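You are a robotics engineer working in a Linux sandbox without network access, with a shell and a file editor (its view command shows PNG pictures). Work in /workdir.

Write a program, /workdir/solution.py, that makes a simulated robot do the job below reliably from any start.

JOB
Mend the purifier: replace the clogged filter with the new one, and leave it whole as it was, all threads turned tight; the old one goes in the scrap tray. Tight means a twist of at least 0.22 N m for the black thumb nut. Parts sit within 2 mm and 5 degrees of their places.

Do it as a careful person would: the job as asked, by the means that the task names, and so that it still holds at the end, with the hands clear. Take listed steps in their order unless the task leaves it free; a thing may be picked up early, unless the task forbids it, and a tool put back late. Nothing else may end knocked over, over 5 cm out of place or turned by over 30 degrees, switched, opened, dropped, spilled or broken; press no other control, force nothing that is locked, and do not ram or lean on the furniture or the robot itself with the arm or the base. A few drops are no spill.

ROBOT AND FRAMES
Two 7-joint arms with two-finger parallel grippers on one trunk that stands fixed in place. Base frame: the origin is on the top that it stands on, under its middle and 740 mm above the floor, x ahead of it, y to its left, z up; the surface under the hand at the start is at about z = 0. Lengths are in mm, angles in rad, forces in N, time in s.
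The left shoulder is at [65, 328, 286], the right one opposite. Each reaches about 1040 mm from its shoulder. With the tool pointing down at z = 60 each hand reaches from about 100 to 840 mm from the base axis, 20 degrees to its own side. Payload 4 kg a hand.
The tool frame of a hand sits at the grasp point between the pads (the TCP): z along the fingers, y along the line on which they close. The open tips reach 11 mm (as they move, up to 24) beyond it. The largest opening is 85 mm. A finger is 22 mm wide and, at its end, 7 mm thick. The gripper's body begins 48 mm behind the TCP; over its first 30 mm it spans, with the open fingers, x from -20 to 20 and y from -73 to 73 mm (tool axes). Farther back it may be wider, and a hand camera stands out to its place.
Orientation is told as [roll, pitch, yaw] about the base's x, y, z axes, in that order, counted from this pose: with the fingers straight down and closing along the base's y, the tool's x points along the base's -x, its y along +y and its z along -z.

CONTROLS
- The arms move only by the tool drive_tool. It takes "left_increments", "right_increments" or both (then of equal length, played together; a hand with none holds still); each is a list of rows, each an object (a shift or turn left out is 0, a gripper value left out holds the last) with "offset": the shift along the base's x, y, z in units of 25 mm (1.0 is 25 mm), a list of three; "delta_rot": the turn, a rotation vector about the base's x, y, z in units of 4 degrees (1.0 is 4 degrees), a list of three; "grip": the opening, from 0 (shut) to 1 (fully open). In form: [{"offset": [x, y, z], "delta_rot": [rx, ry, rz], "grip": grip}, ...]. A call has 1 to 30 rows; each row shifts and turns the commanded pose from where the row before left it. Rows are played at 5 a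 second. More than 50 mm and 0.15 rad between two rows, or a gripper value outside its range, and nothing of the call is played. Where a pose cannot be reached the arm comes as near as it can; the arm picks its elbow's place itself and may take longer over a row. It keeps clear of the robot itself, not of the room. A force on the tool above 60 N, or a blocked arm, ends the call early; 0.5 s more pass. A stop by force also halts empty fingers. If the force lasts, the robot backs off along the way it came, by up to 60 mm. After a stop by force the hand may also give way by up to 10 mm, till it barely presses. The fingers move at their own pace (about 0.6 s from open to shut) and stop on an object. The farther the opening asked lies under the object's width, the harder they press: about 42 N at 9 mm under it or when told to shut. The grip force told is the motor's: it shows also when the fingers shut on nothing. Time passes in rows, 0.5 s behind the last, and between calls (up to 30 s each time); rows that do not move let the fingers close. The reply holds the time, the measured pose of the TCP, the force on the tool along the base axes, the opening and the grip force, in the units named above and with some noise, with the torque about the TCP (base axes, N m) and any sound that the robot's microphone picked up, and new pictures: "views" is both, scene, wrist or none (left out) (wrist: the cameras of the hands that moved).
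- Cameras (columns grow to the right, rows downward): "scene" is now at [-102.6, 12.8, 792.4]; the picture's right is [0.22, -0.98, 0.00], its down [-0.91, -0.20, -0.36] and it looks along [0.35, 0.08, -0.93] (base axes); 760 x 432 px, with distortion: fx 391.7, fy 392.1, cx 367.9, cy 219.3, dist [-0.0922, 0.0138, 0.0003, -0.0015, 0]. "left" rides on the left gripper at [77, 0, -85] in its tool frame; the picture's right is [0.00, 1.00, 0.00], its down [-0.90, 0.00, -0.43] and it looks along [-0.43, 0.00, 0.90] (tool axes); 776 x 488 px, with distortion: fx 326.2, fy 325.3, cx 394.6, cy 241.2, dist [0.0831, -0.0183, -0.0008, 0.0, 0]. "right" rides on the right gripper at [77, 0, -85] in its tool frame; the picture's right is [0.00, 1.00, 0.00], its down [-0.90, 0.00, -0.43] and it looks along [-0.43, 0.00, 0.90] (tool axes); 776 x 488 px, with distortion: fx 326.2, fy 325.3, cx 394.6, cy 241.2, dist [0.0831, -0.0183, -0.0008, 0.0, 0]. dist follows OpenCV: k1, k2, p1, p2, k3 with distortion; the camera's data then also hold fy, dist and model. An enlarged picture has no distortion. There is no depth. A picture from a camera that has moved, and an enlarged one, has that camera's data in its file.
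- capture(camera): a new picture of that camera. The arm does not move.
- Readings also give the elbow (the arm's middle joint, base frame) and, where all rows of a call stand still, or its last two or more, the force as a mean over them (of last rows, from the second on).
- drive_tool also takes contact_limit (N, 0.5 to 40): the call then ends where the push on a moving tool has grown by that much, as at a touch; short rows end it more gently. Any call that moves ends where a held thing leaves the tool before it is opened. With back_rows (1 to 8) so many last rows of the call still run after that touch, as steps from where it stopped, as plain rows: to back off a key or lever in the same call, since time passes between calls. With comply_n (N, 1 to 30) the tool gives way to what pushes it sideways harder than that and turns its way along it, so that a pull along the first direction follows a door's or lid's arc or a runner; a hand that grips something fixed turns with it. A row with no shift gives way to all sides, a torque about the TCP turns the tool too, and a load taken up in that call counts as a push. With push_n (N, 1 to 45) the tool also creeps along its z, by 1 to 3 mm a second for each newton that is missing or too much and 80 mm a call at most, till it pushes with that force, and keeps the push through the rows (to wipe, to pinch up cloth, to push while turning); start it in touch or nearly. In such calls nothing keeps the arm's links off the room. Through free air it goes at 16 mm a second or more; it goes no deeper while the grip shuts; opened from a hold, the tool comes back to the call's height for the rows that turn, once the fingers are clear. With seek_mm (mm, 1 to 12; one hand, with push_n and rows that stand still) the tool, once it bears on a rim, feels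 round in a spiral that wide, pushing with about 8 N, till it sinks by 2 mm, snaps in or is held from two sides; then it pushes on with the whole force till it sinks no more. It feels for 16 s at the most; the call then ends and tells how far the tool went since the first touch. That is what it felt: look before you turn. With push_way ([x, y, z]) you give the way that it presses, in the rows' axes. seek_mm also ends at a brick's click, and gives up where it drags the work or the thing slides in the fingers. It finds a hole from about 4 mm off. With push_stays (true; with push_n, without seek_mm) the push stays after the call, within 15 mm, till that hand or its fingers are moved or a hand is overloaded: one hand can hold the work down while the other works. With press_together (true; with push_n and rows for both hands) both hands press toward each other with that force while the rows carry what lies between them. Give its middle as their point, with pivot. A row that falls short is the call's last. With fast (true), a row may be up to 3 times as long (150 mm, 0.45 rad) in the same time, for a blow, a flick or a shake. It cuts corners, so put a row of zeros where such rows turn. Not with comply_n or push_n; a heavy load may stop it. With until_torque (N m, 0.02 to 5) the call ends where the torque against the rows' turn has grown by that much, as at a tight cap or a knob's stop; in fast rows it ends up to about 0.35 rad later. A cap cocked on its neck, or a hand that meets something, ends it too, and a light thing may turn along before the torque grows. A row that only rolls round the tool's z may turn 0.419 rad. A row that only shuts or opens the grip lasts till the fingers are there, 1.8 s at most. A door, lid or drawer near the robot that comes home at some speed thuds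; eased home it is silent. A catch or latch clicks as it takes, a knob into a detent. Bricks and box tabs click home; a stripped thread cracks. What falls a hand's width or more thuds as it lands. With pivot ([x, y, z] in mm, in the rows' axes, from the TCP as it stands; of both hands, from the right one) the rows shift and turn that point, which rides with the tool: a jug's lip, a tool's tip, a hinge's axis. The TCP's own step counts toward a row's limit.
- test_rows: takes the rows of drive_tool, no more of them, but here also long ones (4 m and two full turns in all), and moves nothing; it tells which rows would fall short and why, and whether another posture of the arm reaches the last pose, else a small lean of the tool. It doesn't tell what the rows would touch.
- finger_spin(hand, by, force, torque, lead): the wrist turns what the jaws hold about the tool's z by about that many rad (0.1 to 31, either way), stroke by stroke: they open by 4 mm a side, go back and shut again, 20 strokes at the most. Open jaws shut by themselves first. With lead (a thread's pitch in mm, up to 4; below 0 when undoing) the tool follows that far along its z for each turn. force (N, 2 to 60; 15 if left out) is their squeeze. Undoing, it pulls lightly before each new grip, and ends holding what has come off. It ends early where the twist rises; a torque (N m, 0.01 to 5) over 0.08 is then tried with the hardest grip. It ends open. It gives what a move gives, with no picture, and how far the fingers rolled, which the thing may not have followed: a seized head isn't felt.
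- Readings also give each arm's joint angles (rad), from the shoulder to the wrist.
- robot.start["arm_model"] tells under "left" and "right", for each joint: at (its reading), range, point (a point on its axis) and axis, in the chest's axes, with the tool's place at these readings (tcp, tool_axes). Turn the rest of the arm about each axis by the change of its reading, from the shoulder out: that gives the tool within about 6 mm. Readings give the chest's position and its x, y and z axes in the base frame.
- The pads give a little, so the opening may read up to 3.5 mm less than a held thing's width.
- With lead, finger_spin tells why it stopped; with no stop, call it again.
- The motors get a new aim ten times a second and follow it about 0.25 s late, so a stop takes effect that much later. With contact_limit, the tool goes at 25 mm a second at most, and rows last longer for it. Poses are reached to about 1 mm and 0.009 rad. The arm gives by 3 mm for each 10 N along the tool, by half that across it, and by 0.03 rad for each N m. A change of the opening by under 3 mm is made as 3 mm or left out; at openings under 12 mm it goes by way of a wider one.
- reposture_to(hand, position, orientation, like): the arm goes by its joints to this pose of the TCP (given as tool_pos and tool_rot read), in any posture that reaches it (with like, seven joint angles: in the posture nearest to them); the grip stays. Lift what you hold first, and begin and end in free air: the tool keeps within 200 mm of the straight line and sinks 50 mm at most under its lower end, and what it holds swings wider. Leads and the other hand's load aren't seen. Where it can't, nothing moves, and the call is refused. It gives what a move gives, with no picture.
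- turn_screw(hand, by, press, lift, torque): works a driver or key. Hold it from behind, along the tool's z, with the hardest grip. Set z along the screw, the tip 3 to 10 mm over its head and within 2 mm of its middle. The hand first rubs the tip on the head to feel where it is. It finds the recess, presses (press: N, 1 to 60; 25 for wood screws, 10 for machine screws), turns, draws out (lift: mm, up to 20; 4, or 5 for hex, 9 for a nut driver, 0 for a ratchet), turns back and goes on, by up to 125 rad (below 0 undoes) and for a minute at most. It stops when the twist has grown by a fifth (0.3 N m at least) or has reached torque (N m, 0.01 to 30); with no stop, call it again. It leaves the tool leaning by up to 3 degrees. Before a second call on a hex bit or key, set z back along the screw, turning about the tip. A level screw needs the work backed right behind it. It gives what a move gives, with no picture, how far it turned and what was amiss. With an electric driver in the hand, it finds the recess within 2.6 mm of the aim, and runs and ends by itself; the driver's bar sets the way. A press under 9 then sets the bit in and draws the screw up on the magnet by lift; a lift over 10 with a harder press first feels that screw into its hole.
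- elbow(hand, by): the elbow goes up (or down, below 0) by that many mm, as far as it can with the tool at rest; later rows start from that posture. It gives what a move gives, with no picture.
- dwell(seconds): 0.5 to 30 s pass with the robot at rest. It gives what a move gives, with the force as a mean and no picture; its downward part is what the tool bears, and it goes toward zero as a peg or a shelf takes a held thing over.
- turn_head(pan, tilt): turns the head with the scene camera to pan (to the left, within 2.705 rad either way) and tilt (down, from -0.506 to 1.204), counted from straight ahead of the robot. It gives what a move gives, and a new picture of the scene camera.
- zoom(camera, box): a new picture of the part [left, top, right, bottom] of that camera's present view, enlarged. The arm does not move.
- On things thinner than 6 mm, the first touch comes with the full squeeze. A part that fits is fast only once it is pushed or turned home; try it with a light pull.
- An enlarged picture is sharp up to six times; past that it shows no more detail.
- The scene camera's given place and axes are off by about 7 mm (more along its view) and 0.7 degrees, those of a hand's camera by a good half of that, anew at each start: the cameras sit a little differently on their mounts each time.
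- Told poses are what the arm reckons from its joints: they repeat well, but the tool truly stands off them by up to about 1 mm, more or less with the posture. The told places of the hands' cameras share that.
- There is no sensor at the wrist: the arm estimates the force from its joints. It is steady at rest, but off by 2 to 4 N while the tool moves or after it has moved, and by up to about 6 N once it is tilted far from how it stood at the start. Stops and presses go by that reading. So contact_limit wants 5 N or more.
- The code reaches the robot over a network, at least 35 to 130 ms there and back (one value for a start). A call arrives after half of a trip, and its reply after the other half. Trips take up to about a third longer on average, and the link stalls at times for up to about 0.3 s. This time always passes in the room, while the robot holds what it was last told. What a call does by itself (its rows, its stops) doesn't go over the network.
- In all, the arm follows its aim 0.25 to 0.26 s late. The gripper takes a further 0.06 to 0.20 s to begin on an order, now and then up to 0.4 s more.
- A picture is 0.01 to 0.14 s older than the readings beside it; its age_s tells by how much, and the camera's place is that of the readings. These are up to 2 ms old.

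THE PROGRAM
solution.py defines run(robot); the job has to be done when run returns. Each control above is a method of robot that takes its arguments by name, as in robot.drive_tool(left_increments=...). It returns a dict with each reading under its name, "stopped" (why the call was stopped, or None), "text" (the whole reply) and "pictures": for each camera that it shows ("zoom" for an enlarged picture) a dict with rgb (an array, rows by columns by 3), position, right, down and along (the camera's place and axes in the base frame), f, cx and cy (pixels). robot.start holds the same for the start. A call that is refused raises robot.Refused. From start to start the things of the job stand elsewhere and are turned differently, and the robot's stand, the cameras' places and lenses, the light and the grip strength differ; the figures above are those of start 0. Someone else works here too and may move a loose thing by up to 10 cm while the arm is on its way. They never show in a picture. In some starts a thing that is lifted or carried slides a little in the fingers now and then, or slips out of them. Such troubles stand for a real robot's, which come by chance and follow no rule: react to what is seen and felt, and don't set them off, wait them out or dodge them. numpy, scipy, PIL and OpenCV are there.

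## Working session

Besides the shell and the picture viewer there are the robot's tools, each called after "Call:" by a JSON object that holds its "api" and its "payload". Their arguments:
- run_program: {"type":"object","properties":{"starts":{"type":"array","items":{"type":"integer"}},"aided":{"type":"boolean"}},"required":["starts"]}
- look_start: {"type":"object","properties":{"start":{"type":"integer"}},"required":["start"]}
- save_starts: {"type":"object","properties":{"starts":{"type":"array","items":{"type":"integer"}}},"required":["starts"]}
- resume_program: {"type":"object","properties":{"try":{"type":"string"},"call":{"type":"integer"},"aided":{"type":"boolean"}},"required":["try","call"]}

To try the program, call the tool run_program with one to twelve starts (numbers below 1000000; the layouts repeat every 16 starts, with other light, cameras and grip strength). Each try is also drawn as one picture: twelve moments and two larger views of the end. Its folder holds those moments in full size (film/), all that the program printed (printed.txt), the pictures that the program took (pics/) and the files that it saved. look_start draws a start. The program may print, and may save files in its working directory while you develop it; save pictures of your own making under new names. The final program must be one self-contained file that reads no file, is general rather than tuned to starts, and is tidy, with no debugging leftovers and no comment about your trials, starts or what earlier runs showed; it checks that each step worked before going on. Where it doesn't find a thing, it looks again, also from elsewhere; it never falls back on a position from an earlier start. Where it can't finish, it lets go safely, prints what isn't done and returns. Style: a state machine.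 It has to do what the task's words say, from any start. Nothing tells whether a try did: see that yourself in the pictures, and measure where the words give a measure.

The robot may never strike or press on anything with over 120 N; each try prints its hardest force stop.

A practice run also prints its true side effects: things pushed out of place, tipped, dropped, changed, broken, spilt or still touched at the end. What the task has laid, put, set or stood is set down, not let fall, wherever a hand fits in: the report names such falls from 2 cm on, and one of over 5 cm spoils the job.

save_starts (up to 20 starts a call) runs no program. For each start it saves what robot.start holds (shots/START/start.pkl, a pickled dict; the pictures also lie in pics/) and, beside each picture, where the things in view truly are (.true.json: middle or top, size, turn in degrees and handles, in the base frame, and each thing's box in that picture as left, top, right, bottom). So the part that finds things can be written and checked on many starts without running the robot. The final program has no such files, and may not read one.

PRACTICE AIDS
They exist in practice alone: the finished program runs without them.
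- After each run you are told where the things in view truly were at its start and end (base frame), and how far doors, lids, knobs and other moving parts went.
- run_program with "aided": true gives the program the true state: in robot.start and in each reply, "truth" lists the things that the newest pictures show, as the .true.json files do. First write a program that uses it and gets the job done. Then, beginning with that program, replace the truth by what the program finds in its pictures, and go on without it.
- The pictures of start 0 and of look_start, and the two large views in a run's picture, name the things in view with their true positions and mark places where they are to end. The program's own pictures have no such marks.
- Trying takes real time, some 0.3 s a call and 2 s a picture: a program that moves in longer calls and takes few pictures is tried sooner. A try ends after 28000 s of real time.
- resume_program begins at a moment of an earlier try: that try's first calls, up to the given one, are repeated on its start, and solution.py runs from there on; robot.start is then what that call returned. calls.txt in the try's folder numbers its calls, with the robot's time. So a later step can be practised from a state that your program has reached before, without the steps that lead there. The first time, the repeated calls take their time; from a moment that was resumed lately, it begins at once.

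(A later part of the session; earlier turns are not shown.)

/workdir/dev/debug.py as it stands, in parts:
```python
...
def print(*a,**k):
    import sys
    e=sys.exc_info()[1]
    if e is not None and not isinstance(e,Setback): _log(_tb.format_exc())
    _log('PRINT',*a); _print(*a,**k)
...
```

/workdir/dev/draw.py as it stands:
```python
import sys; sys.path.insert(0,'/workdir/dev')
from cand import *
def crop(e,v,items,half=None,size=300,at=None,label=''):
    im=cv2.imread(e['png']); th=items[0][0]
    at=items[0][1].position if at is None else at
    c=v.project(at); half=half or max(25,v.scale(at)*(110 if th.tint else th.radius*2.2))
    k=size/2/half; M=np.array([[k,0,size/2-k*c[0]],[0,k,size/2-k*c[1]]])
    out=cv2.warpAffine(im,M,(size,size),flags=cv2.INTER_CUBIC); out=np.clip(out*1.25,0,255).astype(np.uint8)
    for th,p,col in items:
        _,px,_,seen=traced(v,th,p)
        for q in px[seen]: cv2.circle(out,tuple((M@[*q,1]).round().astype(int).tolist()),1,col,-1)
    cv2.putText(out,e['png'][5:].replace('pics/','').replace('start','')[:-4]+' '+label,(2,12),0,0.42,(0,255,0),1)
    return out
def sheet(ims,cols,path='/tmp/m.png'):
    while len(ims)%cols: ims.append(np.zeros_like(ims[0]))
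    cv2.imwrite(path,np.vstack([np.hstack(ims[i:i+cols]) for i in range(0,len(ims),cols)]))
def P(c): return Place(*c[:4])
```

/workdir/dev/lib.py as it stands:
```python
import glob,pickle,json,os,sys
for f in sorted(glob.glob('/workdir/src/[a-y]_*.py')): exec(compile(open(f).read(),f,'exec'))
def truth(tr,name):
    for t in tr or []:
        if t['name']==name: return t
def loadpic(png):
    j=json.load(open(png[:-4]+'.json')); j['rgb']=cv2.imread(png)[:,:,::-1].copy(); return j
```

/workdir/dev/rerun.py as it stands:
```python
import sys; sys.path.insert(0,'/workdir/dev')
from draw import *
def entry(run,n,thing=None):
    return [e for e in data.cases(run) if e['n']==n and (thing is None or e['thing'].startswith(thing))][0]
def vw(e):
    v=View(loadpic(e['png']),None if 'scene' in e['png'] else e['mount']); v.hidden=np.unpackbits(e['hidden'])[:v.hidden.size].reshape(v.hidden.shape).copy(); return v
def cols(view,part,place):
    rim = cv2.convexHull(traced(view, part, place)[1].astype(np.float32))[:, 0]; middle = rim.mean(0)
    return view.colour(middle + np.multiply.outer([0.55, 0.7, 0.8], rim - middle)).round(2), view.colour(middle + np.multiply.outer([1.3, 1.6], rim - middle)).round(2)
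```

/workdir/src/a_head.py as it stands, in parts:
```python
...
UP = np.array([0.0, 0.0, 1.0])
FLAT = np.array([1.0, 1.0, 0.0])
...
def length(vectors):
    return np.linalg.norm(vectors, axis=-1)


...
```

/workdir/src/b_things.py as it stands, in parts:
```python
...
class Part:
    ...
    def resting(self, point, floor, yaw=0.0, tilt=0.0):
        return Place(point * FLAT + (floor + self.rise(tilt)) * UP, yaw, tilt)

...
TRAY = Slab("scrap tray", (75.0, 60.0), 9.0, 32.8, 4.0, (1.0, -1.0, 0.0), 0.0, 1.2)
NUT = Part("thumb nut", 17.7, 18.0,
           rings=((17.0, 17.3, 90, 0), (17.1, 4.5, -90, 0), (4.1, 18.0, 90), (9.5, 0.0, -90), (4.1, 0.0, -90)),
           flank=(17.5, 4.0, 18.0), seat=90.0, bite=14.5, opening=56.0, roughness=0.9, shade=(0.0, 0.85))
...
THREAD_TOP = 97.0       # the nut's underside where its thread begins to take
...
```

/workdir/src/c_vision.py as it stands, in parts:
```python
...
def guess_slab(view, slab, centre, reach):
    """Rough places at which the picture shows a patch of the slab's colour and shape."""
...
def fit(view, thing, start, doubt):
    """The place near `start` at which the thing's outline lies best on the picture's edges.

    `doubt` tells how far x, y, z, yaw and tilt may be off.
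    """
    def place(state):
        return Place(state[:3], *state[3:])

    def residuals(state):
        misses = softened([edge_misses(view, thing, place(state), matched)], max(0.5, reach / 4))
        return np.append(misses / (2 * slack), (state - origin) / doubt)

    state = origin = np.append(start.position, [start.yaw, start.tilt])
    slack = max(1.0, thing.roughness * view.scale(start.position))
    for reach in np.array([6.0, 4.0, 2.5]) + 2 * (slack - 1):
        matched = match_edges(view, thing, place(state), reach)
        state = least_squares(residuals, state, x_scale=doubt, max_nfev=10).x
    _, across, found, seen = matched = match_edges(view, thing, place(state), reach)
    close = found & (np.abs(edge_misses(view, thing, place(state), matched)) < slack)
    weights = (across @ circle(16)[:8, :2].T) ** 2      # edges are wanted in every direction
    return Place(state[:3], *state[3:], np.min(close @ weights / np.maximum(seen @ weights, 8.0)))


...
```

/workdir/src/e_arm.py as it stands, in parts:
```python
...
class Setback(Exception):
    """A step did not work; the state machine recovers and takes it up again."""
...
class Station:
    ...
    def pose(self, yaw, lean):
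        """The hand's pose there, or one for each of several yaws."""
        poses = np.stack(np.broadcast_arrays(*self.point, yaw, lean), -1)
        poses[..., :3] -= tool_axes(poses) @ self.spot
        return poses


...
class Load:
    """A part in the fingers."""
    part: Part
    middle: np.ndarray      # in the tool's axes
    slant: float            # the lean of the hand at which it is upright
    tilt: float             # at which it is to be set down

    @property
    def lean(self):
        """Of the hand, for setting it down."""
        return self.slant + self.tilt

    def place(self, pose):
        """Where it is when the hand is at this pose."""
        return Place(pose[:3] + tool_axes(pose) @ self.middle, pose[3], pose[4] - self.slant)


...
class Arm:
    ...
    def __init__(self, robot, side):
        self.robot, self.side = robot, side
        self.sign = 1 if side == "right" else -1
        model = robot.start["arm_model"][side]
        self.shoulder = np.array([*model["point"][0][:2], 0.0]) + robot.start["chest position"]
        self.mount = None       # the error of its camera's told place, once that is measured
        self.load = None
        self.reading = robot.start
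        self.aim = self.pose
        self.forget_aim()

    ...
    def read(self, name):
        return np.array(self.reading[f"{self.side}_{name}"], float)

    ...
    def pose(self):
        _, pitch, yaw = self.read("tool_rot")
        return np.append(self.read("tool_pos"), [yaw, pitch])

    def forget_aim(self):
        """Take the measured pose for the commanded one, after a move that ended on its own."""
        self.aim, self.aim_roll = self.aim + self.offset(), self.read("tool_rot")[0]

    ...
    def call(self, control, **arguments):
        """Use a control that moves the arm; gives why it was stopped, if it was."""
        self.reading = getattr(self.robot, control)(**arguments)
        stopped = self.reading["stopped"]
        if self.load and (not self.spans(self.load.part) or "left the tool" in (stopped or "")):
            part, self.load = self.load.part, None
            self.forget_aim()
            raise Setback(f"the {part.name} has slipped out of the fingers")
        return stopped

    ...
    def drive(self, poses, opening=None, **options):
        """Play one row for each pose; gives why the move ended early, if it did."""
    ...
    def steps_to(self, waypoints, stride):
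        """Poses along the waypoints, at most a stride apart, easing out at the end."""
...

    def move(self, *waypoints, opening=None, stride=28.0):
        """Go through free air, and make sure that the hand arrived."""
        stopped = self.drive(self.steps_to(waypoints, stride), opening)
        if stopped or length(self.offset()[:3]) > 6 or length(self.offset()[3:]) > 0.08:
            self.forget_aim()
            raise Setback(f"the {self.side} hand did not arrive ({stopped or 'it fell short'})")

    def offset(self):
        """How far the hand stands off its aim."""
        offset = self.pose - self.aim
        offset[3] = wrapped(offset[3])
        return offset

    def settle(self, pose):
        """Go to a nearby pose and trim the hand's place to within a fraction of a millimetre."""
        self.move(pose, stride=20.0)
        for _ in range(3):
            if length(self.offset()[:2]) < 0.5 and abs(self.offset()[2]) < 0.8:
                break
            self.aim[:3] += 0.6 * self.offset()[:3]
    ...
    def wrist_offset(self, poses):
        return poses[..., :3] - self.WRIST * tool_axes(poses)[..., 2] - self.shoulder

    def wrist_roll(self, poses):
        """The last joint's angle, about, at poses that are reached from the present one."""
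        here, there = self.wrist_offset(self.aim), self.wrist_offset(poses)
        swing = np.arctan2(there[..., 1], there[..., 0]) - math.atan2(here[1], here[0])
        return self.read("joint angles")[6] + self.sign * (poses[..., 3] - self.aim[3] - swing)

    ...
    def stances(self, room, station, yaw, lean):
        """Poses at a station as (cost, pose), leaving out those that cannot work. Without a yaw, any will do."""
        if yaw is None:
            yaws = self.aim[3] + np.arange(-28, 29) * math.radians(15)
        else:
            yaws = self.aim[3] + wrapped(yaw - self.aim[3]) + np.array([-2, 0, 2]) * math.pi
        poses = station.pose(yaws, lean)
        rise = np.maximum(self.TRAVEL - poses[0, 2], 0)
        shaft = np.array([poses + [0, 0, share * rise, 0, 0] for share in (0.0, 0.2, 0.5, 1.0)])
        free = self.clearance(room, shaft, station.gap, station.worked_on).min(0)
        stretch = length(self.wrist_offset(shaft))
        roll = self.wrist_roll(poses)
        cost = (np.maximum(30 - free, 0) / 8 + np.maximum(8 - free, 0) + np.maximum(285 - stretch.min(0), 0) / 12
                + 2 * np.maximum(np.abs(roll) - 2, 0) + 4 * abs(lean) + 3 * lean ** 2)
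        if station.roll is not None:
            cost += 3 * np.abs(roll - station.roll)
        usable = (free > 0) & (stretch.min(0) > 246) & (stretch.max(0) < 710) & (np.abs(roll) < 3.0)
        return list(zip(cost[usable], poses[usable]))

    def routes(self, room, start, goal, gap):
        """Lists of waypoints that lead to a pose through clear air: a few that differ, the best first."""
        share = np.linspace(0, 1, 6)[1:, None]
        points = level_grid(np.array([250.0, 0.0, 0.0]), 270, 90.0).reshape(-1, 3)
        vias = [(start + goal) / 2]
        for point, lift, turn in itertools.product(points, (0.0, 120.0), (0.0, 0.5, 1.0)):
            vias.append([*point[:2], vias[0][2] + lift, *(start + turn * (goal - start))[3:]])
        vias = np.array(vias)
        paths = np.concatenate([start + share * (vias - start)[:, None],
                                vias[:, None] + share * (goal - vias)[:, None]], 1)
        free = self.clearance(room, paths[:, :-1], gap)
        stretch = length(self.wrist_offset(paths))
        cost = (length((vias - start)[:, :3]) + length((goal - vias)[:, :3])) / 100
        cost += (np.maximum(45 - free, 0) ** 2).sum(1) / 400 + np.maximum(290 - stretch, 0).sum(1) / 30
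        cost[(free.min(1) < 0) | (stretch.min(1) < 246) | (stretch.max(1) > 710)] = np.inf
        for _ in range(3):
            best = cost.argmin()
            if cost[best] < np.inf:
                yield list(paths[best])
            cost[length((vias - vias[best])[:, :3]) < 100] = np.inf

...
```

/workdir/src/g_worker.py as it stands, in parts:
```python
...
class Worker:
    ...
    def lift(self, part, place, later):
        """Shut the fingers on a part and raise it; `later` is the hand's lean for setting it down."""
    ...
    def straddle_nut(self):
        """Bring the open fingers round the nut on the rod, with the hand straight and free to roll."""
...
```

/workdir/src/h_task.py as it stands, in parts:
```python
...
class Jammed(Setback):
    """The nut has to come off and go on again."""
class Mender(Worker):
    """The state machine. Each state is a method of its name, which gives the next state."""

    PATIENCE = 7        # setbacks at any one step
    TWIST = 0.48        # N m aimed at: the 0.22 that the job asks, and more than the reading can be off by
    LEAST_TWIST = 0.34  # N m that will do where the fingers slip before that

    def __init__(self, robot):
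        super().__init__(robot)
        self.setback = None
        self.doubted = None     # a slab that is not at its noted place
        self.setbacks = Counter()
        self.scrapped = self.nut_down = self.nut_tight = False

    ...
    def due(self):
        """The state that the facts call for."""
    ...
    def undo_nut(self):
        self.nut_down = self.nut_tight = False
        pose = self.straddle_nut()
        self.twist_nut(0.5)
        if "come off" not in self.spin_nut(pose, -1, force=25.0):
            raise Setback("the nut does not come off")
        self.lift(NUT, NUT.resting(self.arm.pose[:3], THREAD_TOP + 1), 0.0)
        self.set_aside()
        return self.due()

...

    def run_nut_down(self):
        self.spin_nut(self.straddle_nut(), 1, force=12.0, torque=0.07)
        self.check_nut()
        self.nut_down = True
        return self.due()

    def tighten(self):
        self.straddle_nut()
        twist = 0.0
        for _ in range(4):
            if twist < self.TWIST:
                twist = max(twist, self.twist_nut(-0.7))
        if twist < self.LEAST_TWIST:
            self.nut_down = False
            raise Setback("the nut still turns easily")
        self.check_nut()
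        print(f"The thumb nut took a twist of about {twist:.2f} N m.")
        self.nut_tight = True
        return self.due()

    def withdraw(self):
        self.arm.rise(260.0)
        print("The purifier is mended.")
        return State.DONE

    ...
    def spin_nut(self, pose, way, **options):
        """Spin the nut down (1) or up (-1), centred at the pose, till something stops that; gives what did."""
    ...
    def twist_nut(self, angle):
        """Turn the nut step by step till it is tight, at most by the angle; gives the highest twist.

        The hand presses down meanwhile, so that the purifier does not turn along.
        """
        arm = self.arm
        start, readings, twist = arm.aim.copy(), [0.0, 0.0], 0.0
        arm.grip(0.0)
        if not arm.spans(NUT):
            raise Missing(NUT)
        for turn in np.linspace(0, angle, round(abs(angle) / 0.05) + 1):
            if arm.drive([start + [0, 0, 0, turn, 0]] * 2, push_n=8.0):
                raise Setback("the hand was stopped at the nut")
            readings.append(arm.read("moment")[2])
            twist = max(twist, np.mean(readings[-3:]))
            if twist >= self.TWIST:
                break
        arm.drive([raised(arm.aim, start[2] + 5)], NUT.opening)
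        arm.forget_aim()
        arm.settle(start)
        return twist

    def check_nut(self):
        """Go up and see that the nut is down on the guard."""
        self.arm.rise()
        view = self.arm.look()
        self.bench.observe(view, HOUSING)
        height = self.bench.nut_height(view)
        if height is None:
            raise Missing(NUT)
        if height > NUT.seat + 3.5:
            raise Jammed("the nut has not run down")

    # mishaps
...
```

```bash
cd /workdir; for s in 0 2 3; do echo "## $s"; sed -n '/===== undo_nut/,/===== lift_guard/p;/===== run_nut_down/,$p' runs/032_start$s/log.txt | awk '/=====/{printf "\n%s: ", $2} /Mz/{for(i=1;i<=NF;i++) if($i=="Mz") printf "%s%s ", ($0~/push_n/?"p":($0~/finger/?"f":"")), $(i+1)}'; echo; done; grep -h " finger " runs/032_start*/log.txt | sed -E 's/ \[[^]]*\] \[[^]]*\] F \[[^]]*\]//' | cut -c1-150
```

```text
## 0

undo_nut: 0.09 0.2 0.19 0.25 0.25 0.09 0.09 p0.09 p0.04 p0.01 p0.03 p0.04 p0.24 p0.11 p0.07 p0.32 p0.0 p0.12 0.13 0.01 0.07 0.07 0.06 f0.0 0.1 f-0.06 -0.14 f0.04 0.04 0.02 0.04 0.08 0.08 0.09 -0.03 
lift_guard: 
run_nut_down: 0.1 0.06 0.05 0.04 0.05 f0.06 -0.05 0.0 -0.04 -0.06 f0.1 -0.01 f-0.09 -0.05 f0.04 -0.03 
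tighten: -0.03 0.12 0.09 0.13 0.12 p0.12 p0.26 p0.29 p0.3 p0.24 p0.22 p0.47 p0.39 p0.31 p0.4 p0.32 p0.43 p0.13 p0.0 p0.19 -0.07 0.06 0.06 0.13 0.13 0.16 p-0.12 p0.25 p0.2 p0.04 p0.43 p0.56 p0.46 -0.04 0.1 -0.08 
withdraw: 0.08 
## 2

undo_nut: 0.2 0.1 -0.01 -0.01 -0.02 0.14 0.12 p0.12 p0.0 p-0.01 p-0.03 p-0.05 p-0.03 p-0.06 p-0.07 p0.03 p0.07 p0.06 -0.05 -0.12 -0.19 -0.16 -0.17 -0.17 -0.15 -0.14 -0.14 f-0.08 -0.02 -0.02 f-0.04 0.0 f-0.14 -0.1 -0.22 -0.18 0.03 0.06 0.06 -0.25 
lift_guard: 
run_nut_down: -0.06 0.07 -0.02 -0.02 -0.03 0.1 0.11 0.05 0.01 0.01 f0.05 -0.04 f-0.07 -0.06 -0.04 -0.08 -0.09 f-0.09 -0.11 -0.11 -0.11 -0.1 f0.03 -0.1 
tighten: -0.06 0.05 0.04 0.08 0.09 p0.09 p0.15 p0.18 p0.21 p0.23 p0.31 p0.24 p0.21 p0.31 p0.31 p0.31 p0.25 p0.23 p0.26 p0.42 -0.05 -0.02 -0.02 0.03 p0.06 p0.14 p0.0 p0.22 p0.35 p0.28 p0.25 p0.58 p0.67 -0.12 -0.04 -0.21 
withdraw: -0.17 
## 3

undo_nut: -0.01 0.17 0.09 0.17 0.09 p0.11 p-0.05 p-0.04 p0.05 p0.14 p0.15 p0.13 p0.21 p0.25 p0.13 p-0.02 0.09 0.07 0.2 0.15 0.15 f0.04 0.16 f0.02 0.12 0.16 0.16 f0.0 0.0 -0.09 0.1 0.11 0.14 0.13 0.07 
lift_guard: 
run_nut_down: 0.1 0.09 0.07 0.15 0.15 f0.12 0.13 f-0.03 -0.05 
tighten: 0.11 0.04 0.12 0.12 0.26 0.21 0.22 p0.21 p0.17 p0.08 p0.19 p0.2 p0.07 p0.03 p0.03 p0.04 p0.21 p0.16 p0.1 p0.06 p0.15 p0.18 0.19 0.07 0.05 0.07 0.07 0.11 p0.11 p0.13 p0.21 p0.16 p0.01 p0.23 p0.3 p0.16 p0.16 p0.28 p0.27 p0.2 p0.03 p0.19 p0.13 0.1 -0.02 -0.02 p-0.03 p0.05 p0.11 p0.01 p0.13 p0.21 p0.16 p0.11 p0.05 p-0.03 p0.08 p0.03 p0.06 p-0.03 p0.01 0.05 0.19 0.14 p0.16 p0.06 p0.14 p0.23 p0.19 p0.12 p0.07 p0.01 p0.13 p0.1 p0.16 p0.1 p0.24 p0.11 p0.18 0.1 0.09 0.09 0.09 0.14 
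recover: 0.14 0.01 
run_nut_down: 0.02 0.19 0.19 0.06 0.05 f0.05 -0.03 
tighten: 0.02 0.1 0.1 0.11 0.12 0.03 -0.01 p-0.01 p0.25 p0.04 p0.33 p0.26 p0.25 p0.2 p0.41 p0.39 p0.44 p0.4 p0.67 0.21 0.16 0.07 0.04 0.01 0.14 
withdraw: 0.13 
48 t150 finger r by=-12.5 lead=-1.25 force=25.0 Mz 0.0 gap 52.1 q7 0.4 -12.497  
50 t224 finger r by=-12.5 lead=-1.25 force=25.0 Mz -0.06 gap 52.1 q7 0.5 -12.497  
52 t283 finger r by=-12.5 lead=-1.25 force=25.0 Mz 0.04 gap 34.6 q7 2.9 -12.392 STOP it has come off its thread and is still held 
178 t497 finger r by=12.5 lead=1.25 force=12.0 torque=0.07 Mz 0.06 gap 53.1 q7 -2.7 12.497  
183 t570 finger r by=12.5 lead=1.25 force=12.0 torque=0.07 Mz 0.1 gap 53.5 q7 -2.6 12.497  
185 t634 finger r by=12.5 lead=1.25 force=12.0 torque=0.07 Mz -0.09 gap 53.5 q7 -2.5 12.497  
187 t656 finger r by=12.5 lead=1.25 force=12.0 torque=0.07 Mz 0.04 gap 53.5 q7 -0.1 0.017 STOP the twist at the wrist rose to the torque asked for 
45 t147 finger r by=-12.5 lead=-1.25 force=25.0 Mz -0.01 gap 53.6 q7 0.5 -12.497  
47 t221 finger r by=-12.5 lead=-1.25 force=25.0 Mz 0.01 gap 53.6 q7 0.6 -12.497  
49 t293 finger r by=-12.5 lead=-1.25 force=25.0 Mz -0.07 gap 35.5 q7 0.5 -12.497 STOP it has come off its thread and is still held 
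52 t154 finger r by=-12.5 lead=-1.25 force=25.0 Mz -0.08 gap 53.7 q7 0.5 -12.497  
55 t228 finger r by=-12.5 lead=-1.25 force=25.0 Mz -0.04 gap 53.7 q7 0.6 -12.497  
57 t300 finger r by=-12.5 lead=-1.25 force=25.0 Mz -0.14 gap 35.7 q7 0.5 -12.497 STOP it has come off its thread and is still held 
185 t515 finger r by=12.5 lead=1.25 force=12.0 torque=0.07 Mz 0.05 gap 52.7 q7 -2.7 12.497  
187 t581 finger r by=12.5 lead=1.25 force=12.0 torque=0.07 Mz -0.07 gap 52.0 q7 -2.6 12.497  
192 t649 finger r by=12.5 lead=1.25 force=12.0 torque=0.07 Mz -0.09 gap 52.0 q7 -2.6 12.497  
197 t674 finger r by=12.5 lead=1.25 force=12.0 torque=0.07 Mz 0.03 gap 52.0 q7 -0.2 0.209 STOP the twist at the wrist rose to the torque asked for 
46 t151 finger r by=-12.5 lead=-1.25 force=25.0 Mz 0.04 gap 53.7 q7 0.4 -12.497  
48 t226 finger r by=-12.5 lead=-1.25 force=25.0 Mz 0.02 gap 53.7 q7 0.5 -12.497  
52 t286 finger r by=-12.5 lead=-1.25 force=25.0 Mz 0.0 gap 35.7 q7 2.9 -12.392 STOP it has come off its thread and is still held 
201 t523 finger r by=12.5 lead=1.25 force=12.0 torque=0.07 Mz 0.12 gap 51.7 q7 -2.5 12.497  
203 t596 finger r by=12.5 lead=1.25 force=12.0 torque=0.07 Mz -0.03 gap 51.7 q7 -0.7 11.519 STOP the twist at the wrist rose to the torque asked for 
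301 t753 finger r by=12.5 lead=1.25 force=12.0 torque=0.07 Mz 0.05 gap 53.7 q7 -0.4 10.716 STOP the twist at the wrist rose to the torque asked for 
```

```bash
cd /workdir; cat > /tmp/v.py <<'EOF'
import sys; sys.path.insert(0,'/workdir/dev')
from rerun import *
e=entry('runs/032_start1',112); v=vw(e); im=cv2.imread(e['png']); im2=im.copy(); im2[v.hidden>0]//=3
cv2.imwrite('/tmp/m.png',np.hstack([im,im2]))
EOF
python /tmp/v.py
```

```text
(no output)
```

View /tmp/m.png

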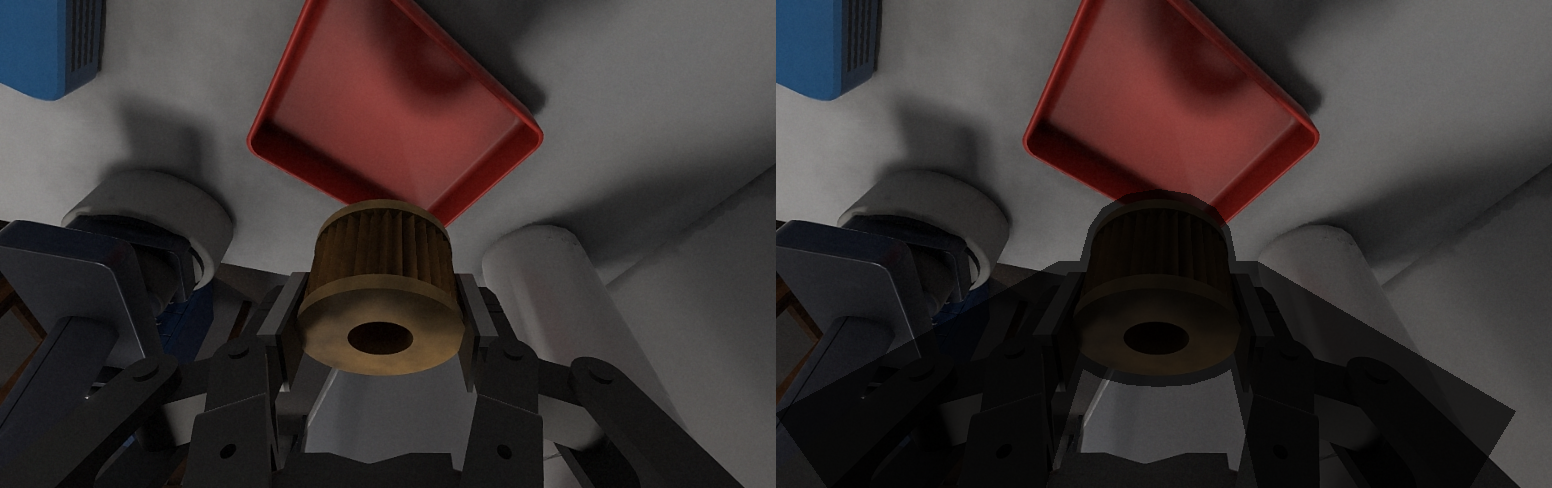

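```bash
cd /workdir; cat > /tmp/v.py <<'EOF'
import sys; sys.path.insert(0,'/workdir/dev')
from rerun import *
e=entry('runs/032_start1',112); v=vw(e)
print(e['centre'],e['all']['scrap tray']['centre'],e['all']['scrap tray']['yaw'])
G=guess_slab(v,TRAY,e['centre'],16.)
ims=[]
for g in G:
    p=fit(v,TRAY,g,np.array([8.0, 8.0, v.height_doubt, 0.3, 1e-3])); print(g.position,np.degrees(g.yaw),'->',p.position.round(1),np.degrees(p.yaw),p.support)
    ims.append(crop(e,v,[(TRAY,g,(255,0,0)),(TRAY,p,(0,255,0))],size=600,half=200))
sheet(ims,2)
EOF
python /tmp/v.py
```

```text
[ 1.50010772e+02 -1.50827183e+02  1.13686838e-13] [151.0, -155.0, 18.0] -107.0
[ 153.01077188 -156.8271833     0.        ] 72.0 -> [ 1.530e+02 -1.567e+02  1.000e-01] 72.54662668134598 0.48842419554429056
[ 159.01077188 -114.8271833     0.        ] 90.00000000000001 -> [ 161.9 -115.2   -0. ] 82.47244977690944 0.0017806574492125245
[ 195.01077188 -171.8271833     0.        ] 66.0 -> [ 194.1 -169.9    0. ] 72.28147543251322 0.04659277108618277
[ 108.01077188 -141.8271833     0.        ] 72.0 -> [ 113.5 -144.3    0. ] 72.52724426010137 0.04753121345420176
[ 150.01077188 -201.8271833     0.        ] 84.0 -> [ 146.2 -196.7    0. ] 80.61300770616282 0.008938258382874367
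```

View /tmp/m.png

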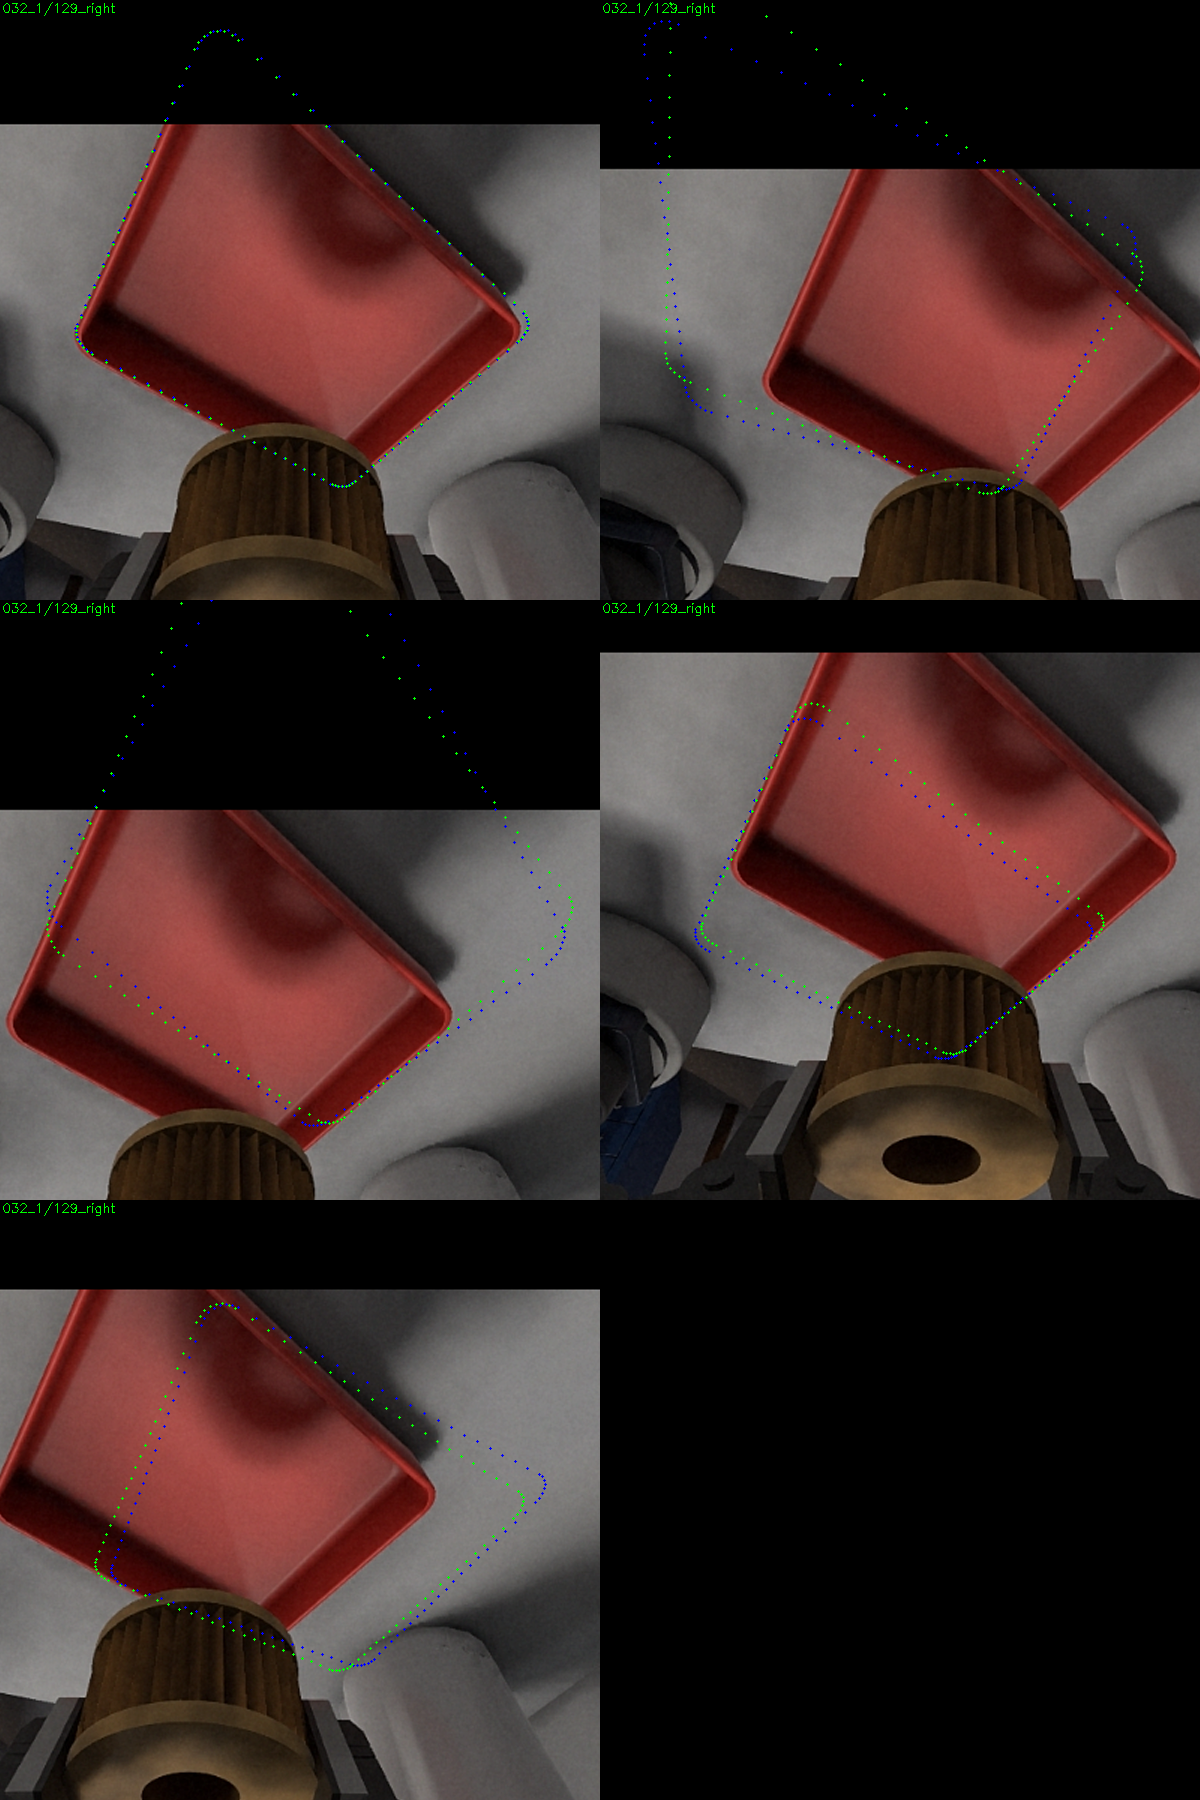

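```bash
cd /workdir; cat /tmp/f.py; cat dev/cand.py | head -30
```

```text
import sys; sys.path.insert(0,'/workdir/dev')
from draw import *
from multiprocessing import Pool
def w(e):
    th=TH[e['thing']]; v=view_of(e); sc='scene' in e['png']; v.height_doubt=8 if sc or not e['mount'].any() else 0.4
    t0=time.time(); Q=find(v,th,e['centre'],e['reach'],[(0,0)],lambda p:e['centre'][2]+0*p[...,2]); t=truepos(e)
    return th.name,sc,e['png'][5:],[(round(float(length((p.position-t)[:2])),1),round(float(p.support),2)) for p in Q],time.time()-t0
if __name__=='__main__':
    C=[e for e in pickle.load(open('/tmp/cands.pkl','rb')) if e['truth'] and (e['thing']!='purifier housing' or 'scene' in e['png'])]
    with Pool(2) as p: R=p.map(w,C)
    from collections import defaultdict
    S=defaultdict(list)
    for n,sc,png,Q,dt in R:
        if not Q or Q[0][0]>(20 if sc else 3): print('BAD',n,png,Q[:3]); continue
        S[n,sc].append([*Q[0],max([q[1] for q in Q if q[0]>25],default=0),dt])
    for k,v in S.items(): print(k,len(v),np.min(v,0).round(2),np.median(v,0).round(2),np.max(v,0).round(2))
import os; os.environ['OMP_NUM_THREADS']=os.environ['OPENBLAS_NUM_THREADS']='1'
import sys,time; sys.path.insert(0,'/workdir/dev')
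from lib import *
import data
cv2.setNumThreads(1)
TH={t.name:t for t in (HOUSING,TRAY,NUT,GUARD,OLD_FILTER,NEW_FILTER)}
def view_of(e,fix=True):
    v=View(loadpic(e['png']),e['mount'] if e.get('mount') is not None and 'scene' not in e['png'] else np.zeros(6))
    if e.get('hidden') is not None: v.hidden=np.unpackbits(e['hidden'])[:v.hidden.size].reshape(v.hidden.shape).copy()
    if fix and e.get("mount") is not None and e["mount"].any() and int(e["png"].split("/")[1][:3])<27: v.origin=v.origin-1.2*UP
    return v
def truepos(e):
    t=e['truth']; th=TH[e['thing']]
    return None if not t else np.array(t['centre'])*(FLAT if th.tint else 1)
def work(e):
    th=TH[e['thing']]; v=view_of(e); t0=time.time(); scene='scene' in e['png']
    rough=scene or e['mount'] is None or not e['mount'].any()
    if th.tint: G=guess_slab(v,th,e['centre'],e['reach'])
    else: G=guess_part(v,th,e['centre'],e['reach'],[(0,0)],lambda p:e['centre'][2]+0*p[...,2])
    P=[fit(v,th,g,np.array([8,8,8 if rough else 0.3,0.2 if th.tint else 1e-3,1e-3])) for g in G]
    return G,P,time.time()-t0
if __name__=='__main__':
    from multiprocessing import Pool
    C=[e for e in data.cases('runs/021_*')+data.cases('runs/023_*') if 'reach' in e]
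    with Pool(2) as p: R=p.map(work,C,4)
    for e,(G,P,dt) in zip(C,R): e['cands']=[(p.position,p.yaw,p.tilt,p.support,g.support) for g,p in zip(G,P)]; e['dt']=dt
    pickle.dump(C,open('/tmp/cands.pkl','wb'))
```

```bash
cd /workdir; cat /tmp/held.py | head -40; grep -h "LOAD" runs/032_start*/log.txt runs/027*/log.txt
```

```text
import sys; sys.path.insert(0,'/workdir/dev')
from draw import *
from collections import defaultdict
C=[e for e in data.cases('runs/023_*') if e.get('held') and e['truth']]
S=defaultdict(list); ims=[]
for e in C:
    th=TH[e['thing']]; v=view_of(e); t=truepos(e); j=json.load(open(e['png'][:-4]+'.json'))
    d=np.array(j['right']); yaw=math.atan2(-d[0],d[1])
    held=Place(np.append(e['centre'][:2],t[2]),yaw,0.0)
    for off in (0,7):
        starts=[replace(held,position=held.position+(off-s)*UP) for s in (0,4,8,12)]
        p=max((fit(v,th,s,np.array([2,2,3,1e-3,0.08])) for s in starts),key=lambda p:p.support)
        S[th.name,off].append([*((p.position-held.position)@turning(yaw)),math.degrees(p.tilt),p.support])
    if len(S[th.name,0]) in (1,5): ims.append(crop(e,v,[(th,p,(0,0,255))]))
np.set_printoptions(precision=2,suppress=True,linewidth=150)
for k,v in S.items(): print(k,len(v),'\n  med',np.median(v,0),'sd',np.std(v,0),'\n  min',np.min(v,0),'max',np.max(v,0))
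sheet(ims,4)
   LOAD thumb nut CHANGED [-1.02 0 -2.48] -0.00 err [1.3 1.3 -3] 0
   LOAD filter guard  err [0.3 0.2 0] 0
   LOAD clogged filter  err [0.3 0.2 0] 0
   LOAD new filter  err [0.1 0.4 0.4] 0
   LOAD filter guard  err [-0.3 -0.4 0.7] 0
   LOAD thumb nut  err [-0.2 -0.2 -0.6] 1
   LOAD thumb nut  err [-0.9 -0.7 -4.6] 0
   LOAD thumb nut  err [-0.1 -1 -4.7] 0
   LOAD filter guard  err [-0.7 0.2 -0] 0
   LOAD clogged filter CHANGED [1.84 0 4.51] 0.02 err [-2.6 -1.4 -2.1] 0
   LOAD clogged filter  err [-0.5 -2 -1.8] 1
   LOAD clogged filter  err [-1 -0.7 -0.4] 0
   LOAD new filter  err [-1 -0.9 -0.1] 0
   LOAD thumb nut CHANGED [-1.12 0 -2.77] 0.02 err [0.5 -0.2 -2.5] 1
   LOAD filter guard  err [0.2 0.4 -0.1] 0
   LOAD clogged filter  err [0.2 1 -0.3] 0
   LOAD new filter  err [0.6 1.5 0.5] 0
   LOAD filter guard  err [0.5 0.9 0.4] 0
   LOAD thumb nut  err [0.5 1.1 0.2] 2
   LOAD thumb nut  err [0.2 -0.1 -4.5] 0
   LOAD filter guard  err [-1.1 -1 -0.4] 0
   LOAD clogged filter  err [-1.2 -0.1 0.2] 0
   LOAD clogged filter  err [-1.1 -0.4 1] 1
   LOAD new filter  err [-1.5 -1.7 0.6] 0
   LOAD filter guard CHANGED [-0.31 -0 2.67] 0.01 err [-0.8 0.1 -1.1] 0
   LOAD thumb nut  err [-0.5 0.6 -0.5] 1
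   LOAD thumb nut CHANGED [-0.96 -0 -2.36] -0.00 err [1 1.2 -2.9] 0
   LOAD filter guard  err [0.5 -0.1 -0.7] 0
   LOAD clogged filter  err [-0.3 -0.1 -0.1] 0
   LOAD new filter  err [0.7 -0.3 -0.1] 0
   LOAD filter guard  err [-1.1 -0.2 -0.2] 0
   LOAD thumb nut  err [0 -0.1 -0.8] 2
```

```bash
cd /workdir; cat > dev/ed.py <<'EOF'
class Ed:
    def __init__(s,p): s.p='/workdir/'+p; s.s=open(s.p).read()
    def rep(s,a,b):
        assert s.s.count(a)==1,(s.s.count(a),a)
        s.s=s.s.replace(a,b); return s
    def between(s,a,b,new):
        i=s.s.index(a); j=s.s.index(b,i); s.s=s.s[:i]+new+s.s[j:]; return s
    def __enter__(s): return s
    def __exit__(s,t,*a):
        if t is None: open(s.p,'w').write(s.s)
EOF
python - <<'EOF'
import sys; sys.path.insert(0,'/workdir/dev')
from ed import Ed
with Ed('src/c_vision.py') as e:
    e.rep('''    for reach in np.array([6.0, 4.0, 2.5]) + 2 * (slack - 1):
''','''    for reach in np.array([12.0, 6.0, 4.0, 2.5][0 if thing.tint else 1:]) + 2 * (slack - 1):
''')
with Ed('src/e_arm.py') as e:
    e.rep('''        self.load = None
        self.reading = robot.start
''','''        self.load = None
        self.idle_twist = 0.0   # what the torque about the vertical reads with the fingers empty
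        self.reading = robot.start
''')
    e.rep('''        stopped = self.reading["stopped"]
''','''        stopped = self.reading["stopped"]
        if self.read("grasp_force") < 2:
            self.idle_twist += 0.08 * self.twist
''')
    e.rep('''    def forget_aim(self):
''','''    @property
    def twist(self):
        """The torque with which the hand turns something clockwise."""
        return self.read("moment")[2] - self.idle_twist

    def forget_aim(self):
''')
    e.between('    def move(self','    def offset(self)','''    def move(self, *waypoints, opening=None, stride=28.0):
        """Go through free air, and make sure that the hand arrived."""
        poses = self.steps_to(waypoints, stride)
        for leg in np.array_split(poses, math.ceil(len(poses) / 9)):
            stopped = self.drive(leg, opening)
            if stopped or length(self.offset()[:3]) > 8 or length(self.offset()[3:]) > 0.08:
                self.forget_aim()
                raise Setback(f"the {self.side} hand did not arrive ({stopped or 'it fell short'})")
            self.tuck_elbow()

    def tuck_elbow(self):
        """Raise the elbow if it has swung outward, as it does when the hand rolls; a wall may be close."""
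        outward = self.sign * np.cross(self.wrist_offset(self.aim), UP)
        swing = (self.read("elbow") - self.shoulder) @ outward / length(outward)
        if self.aim[2] > self.TRAVEL - 10 and not -120 < swing < 55:
            if self.call("elbow", hand=self.side, by=400):
                self.forget_aim()

''')
    e.rep('''    def wrist_roll(self, poses):
''','''    def within_reach(self, poses):
        """Whether the wrist is neither too far nor so near that the elbow has to stand out."""
        offset = self.wrist_offset(poses)
        return (length(offset) > 246) & (length(offset) < 710) & (length(offset * FLAT) > 200)

    def wrist_roll(self, poses):
''')
    e.rep('''(stretch.min(0) > 246) & (stretch.max(0) < 710) & (np.abs(roll) < 3.0)''','''self.within_reach(shaft).all(0) & (np.abs(roll) < 2.8)''')
    e.rep('''        cost[(free.min(1) < 0) | (stretch.min(1) < 246) | (stretch.max(1) > 710)] = np.inf
''','''        cost[(free.min(1) < 0) | ~self.within_reach(paths).all(1)] = np.inf
''')
with Ed('src/h_task.py') as e:
    e.between('    TWIST = 0.48','\n    def __init__','''    TWIST = 0.45        # N m aimed at: the 0.22 that the job asks, and more than the reading can be off by
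    SLIP_TWIST = 0.32   # N m that will do if the fingers slip round the nut at that, stroke after stroke
''')
    e.rep('''        self.lift(NUT, NUT.resting(self.arm.pose[:3], THREAD_TOP + 1), 0.0)
''','''        drawn_up = self.arm.pose[2] - pose[2] - 1.0
        self.lift(NUT, NUT.resting(self.arm.pose[:3], THREAD_TOP + drawn_up), 0.0)
''')
    e.between('    def run_nut_down(','    def withdraw(','''    def run_nut_down(self):
        self.spin_nut(self.straddle_nut(), 1, force=12.0, torque=0.08)
        rolled = self.arm.reading["fingers rolled"]
        if not self.nut_is_down():
            raise Setback("the nut has stopped short") if rolled > 1.0 else Jammed("the nut binds")
        self.nut_down = True
        return self.due()

    def tighten(self):
        self.straddle_nut()
        twists = []
        while max(twists, default=0.0) < self.TWIST and sum(twist > self.SLIP_TWIST for twist in twists) < 3:
            if len(twists) >= 2 + 4 * any(twist > self.SLIP_TWIST for twist in twists):
                self.nut_down = False
                raise Setback("the nut still turns easily")
            twists.append(self.twist_nut(-0.7))
        if not self.nut_is_down():
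            raise Jammed("the nut is tight before it is down")
        print(f"The thumb nut took a twist of about {max(twists):.2f} N m.")
        self.nut_tight = True
        return self.due()

''')
    e.rep('''readings.append(arm.read("moment")[2])''','''readings.append(arm.twist)''')
    e.rep('''    def check_nut(self):
        """Go up and see that the nut is down on the guard."""
''','''    def nut_is_down(self):
        """Go up and see whether the nut is down on the guard."""
''')
    e.rep('''        if height > NUT.seat + 3.5:
            raise Jammed("the nut has not run down")
''','''        return height < NUT.seat + 3.5
''')
EOF
dev/build.sh final; python /tmp/v.py; python /tmp/f.py; dev/build.sh debug
```

```text
1614 solution.py
[ 1.50010772e+02 -1.50827183e+02  1.13686838e-13] [151.0, -155.0, 18.0] -107.0
[ 153.01077188 -156.8271833     0.        ] 72.0 -> [ 150.  -155.8   -0. ] 72.26272331867115 0.7768434692050116
[ 159.01077188 -114.8271833     0.        ] 90.00000000000001 -> [ 163.4 -115.9    0. ] 75.95996143637917 0.01581184159689266
[ 195.01077188 -171.8271833     0.        ] 66.0 -> [ 1.790e+02 -1.649e+02  1.000e-01] 72.56642808680024 0.4695850975627955
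[ 108.01077188 -141.8271833     0.        ] 72.0 -> [ 113.5 -144.3    0. ] 72.47860023320854 0.04732410385857631
[ 150.01077188 -201.8271833     0.        ] 84.0 -> [ 140.4 -197.1    0. ] 72.59627316959106 0.0017988846343284979
BAD new filter 023_start1/pics/009_scene.png [(21.4, 0.81), (21.4, 0.81), (21.3, 0.81)]
BAD new filter 023_start2/pics/009_scene.png [(20.9, 0.66), (20.9, 0.66), (21.1, 0.63)]
BAD scrap tray 023_start9/pics/089_right.png [(3.6, 1.0)]
('purifier housing', True) 19 [4.6  0.7  0.   0.47] [8.6  1.   0.   1.14] [17.2   1.    0.    1.47]
('new filter', True) 16 [3.5  0.6  0.   2.85] [7.8  0.82 0.   4.31] [15.3   1.    0.    5.29]
('thumb nut', False) 34 [0.1  0.57 0.   0.48] [0.85 0.79 0.   0.95] [1.9  0.9  0.   2.04]
('filter guard', False) 30 [0.1  0.56 0.   0.54] [0.65 0.74 0.   0.91] [1.5  0.9  0.   2.16]
('scrap tray', False) 15 [0.3  0.67 0.   0.51] [0.9  1.   0.   0.65] [2.2  1.   0.   0.88]
('new filter', False) 29 [0.1  0.75 0.   0.81] [1.1  0.87 0.   1.21] [1.6  1.   0.   2.13]
1682 solution.py
```

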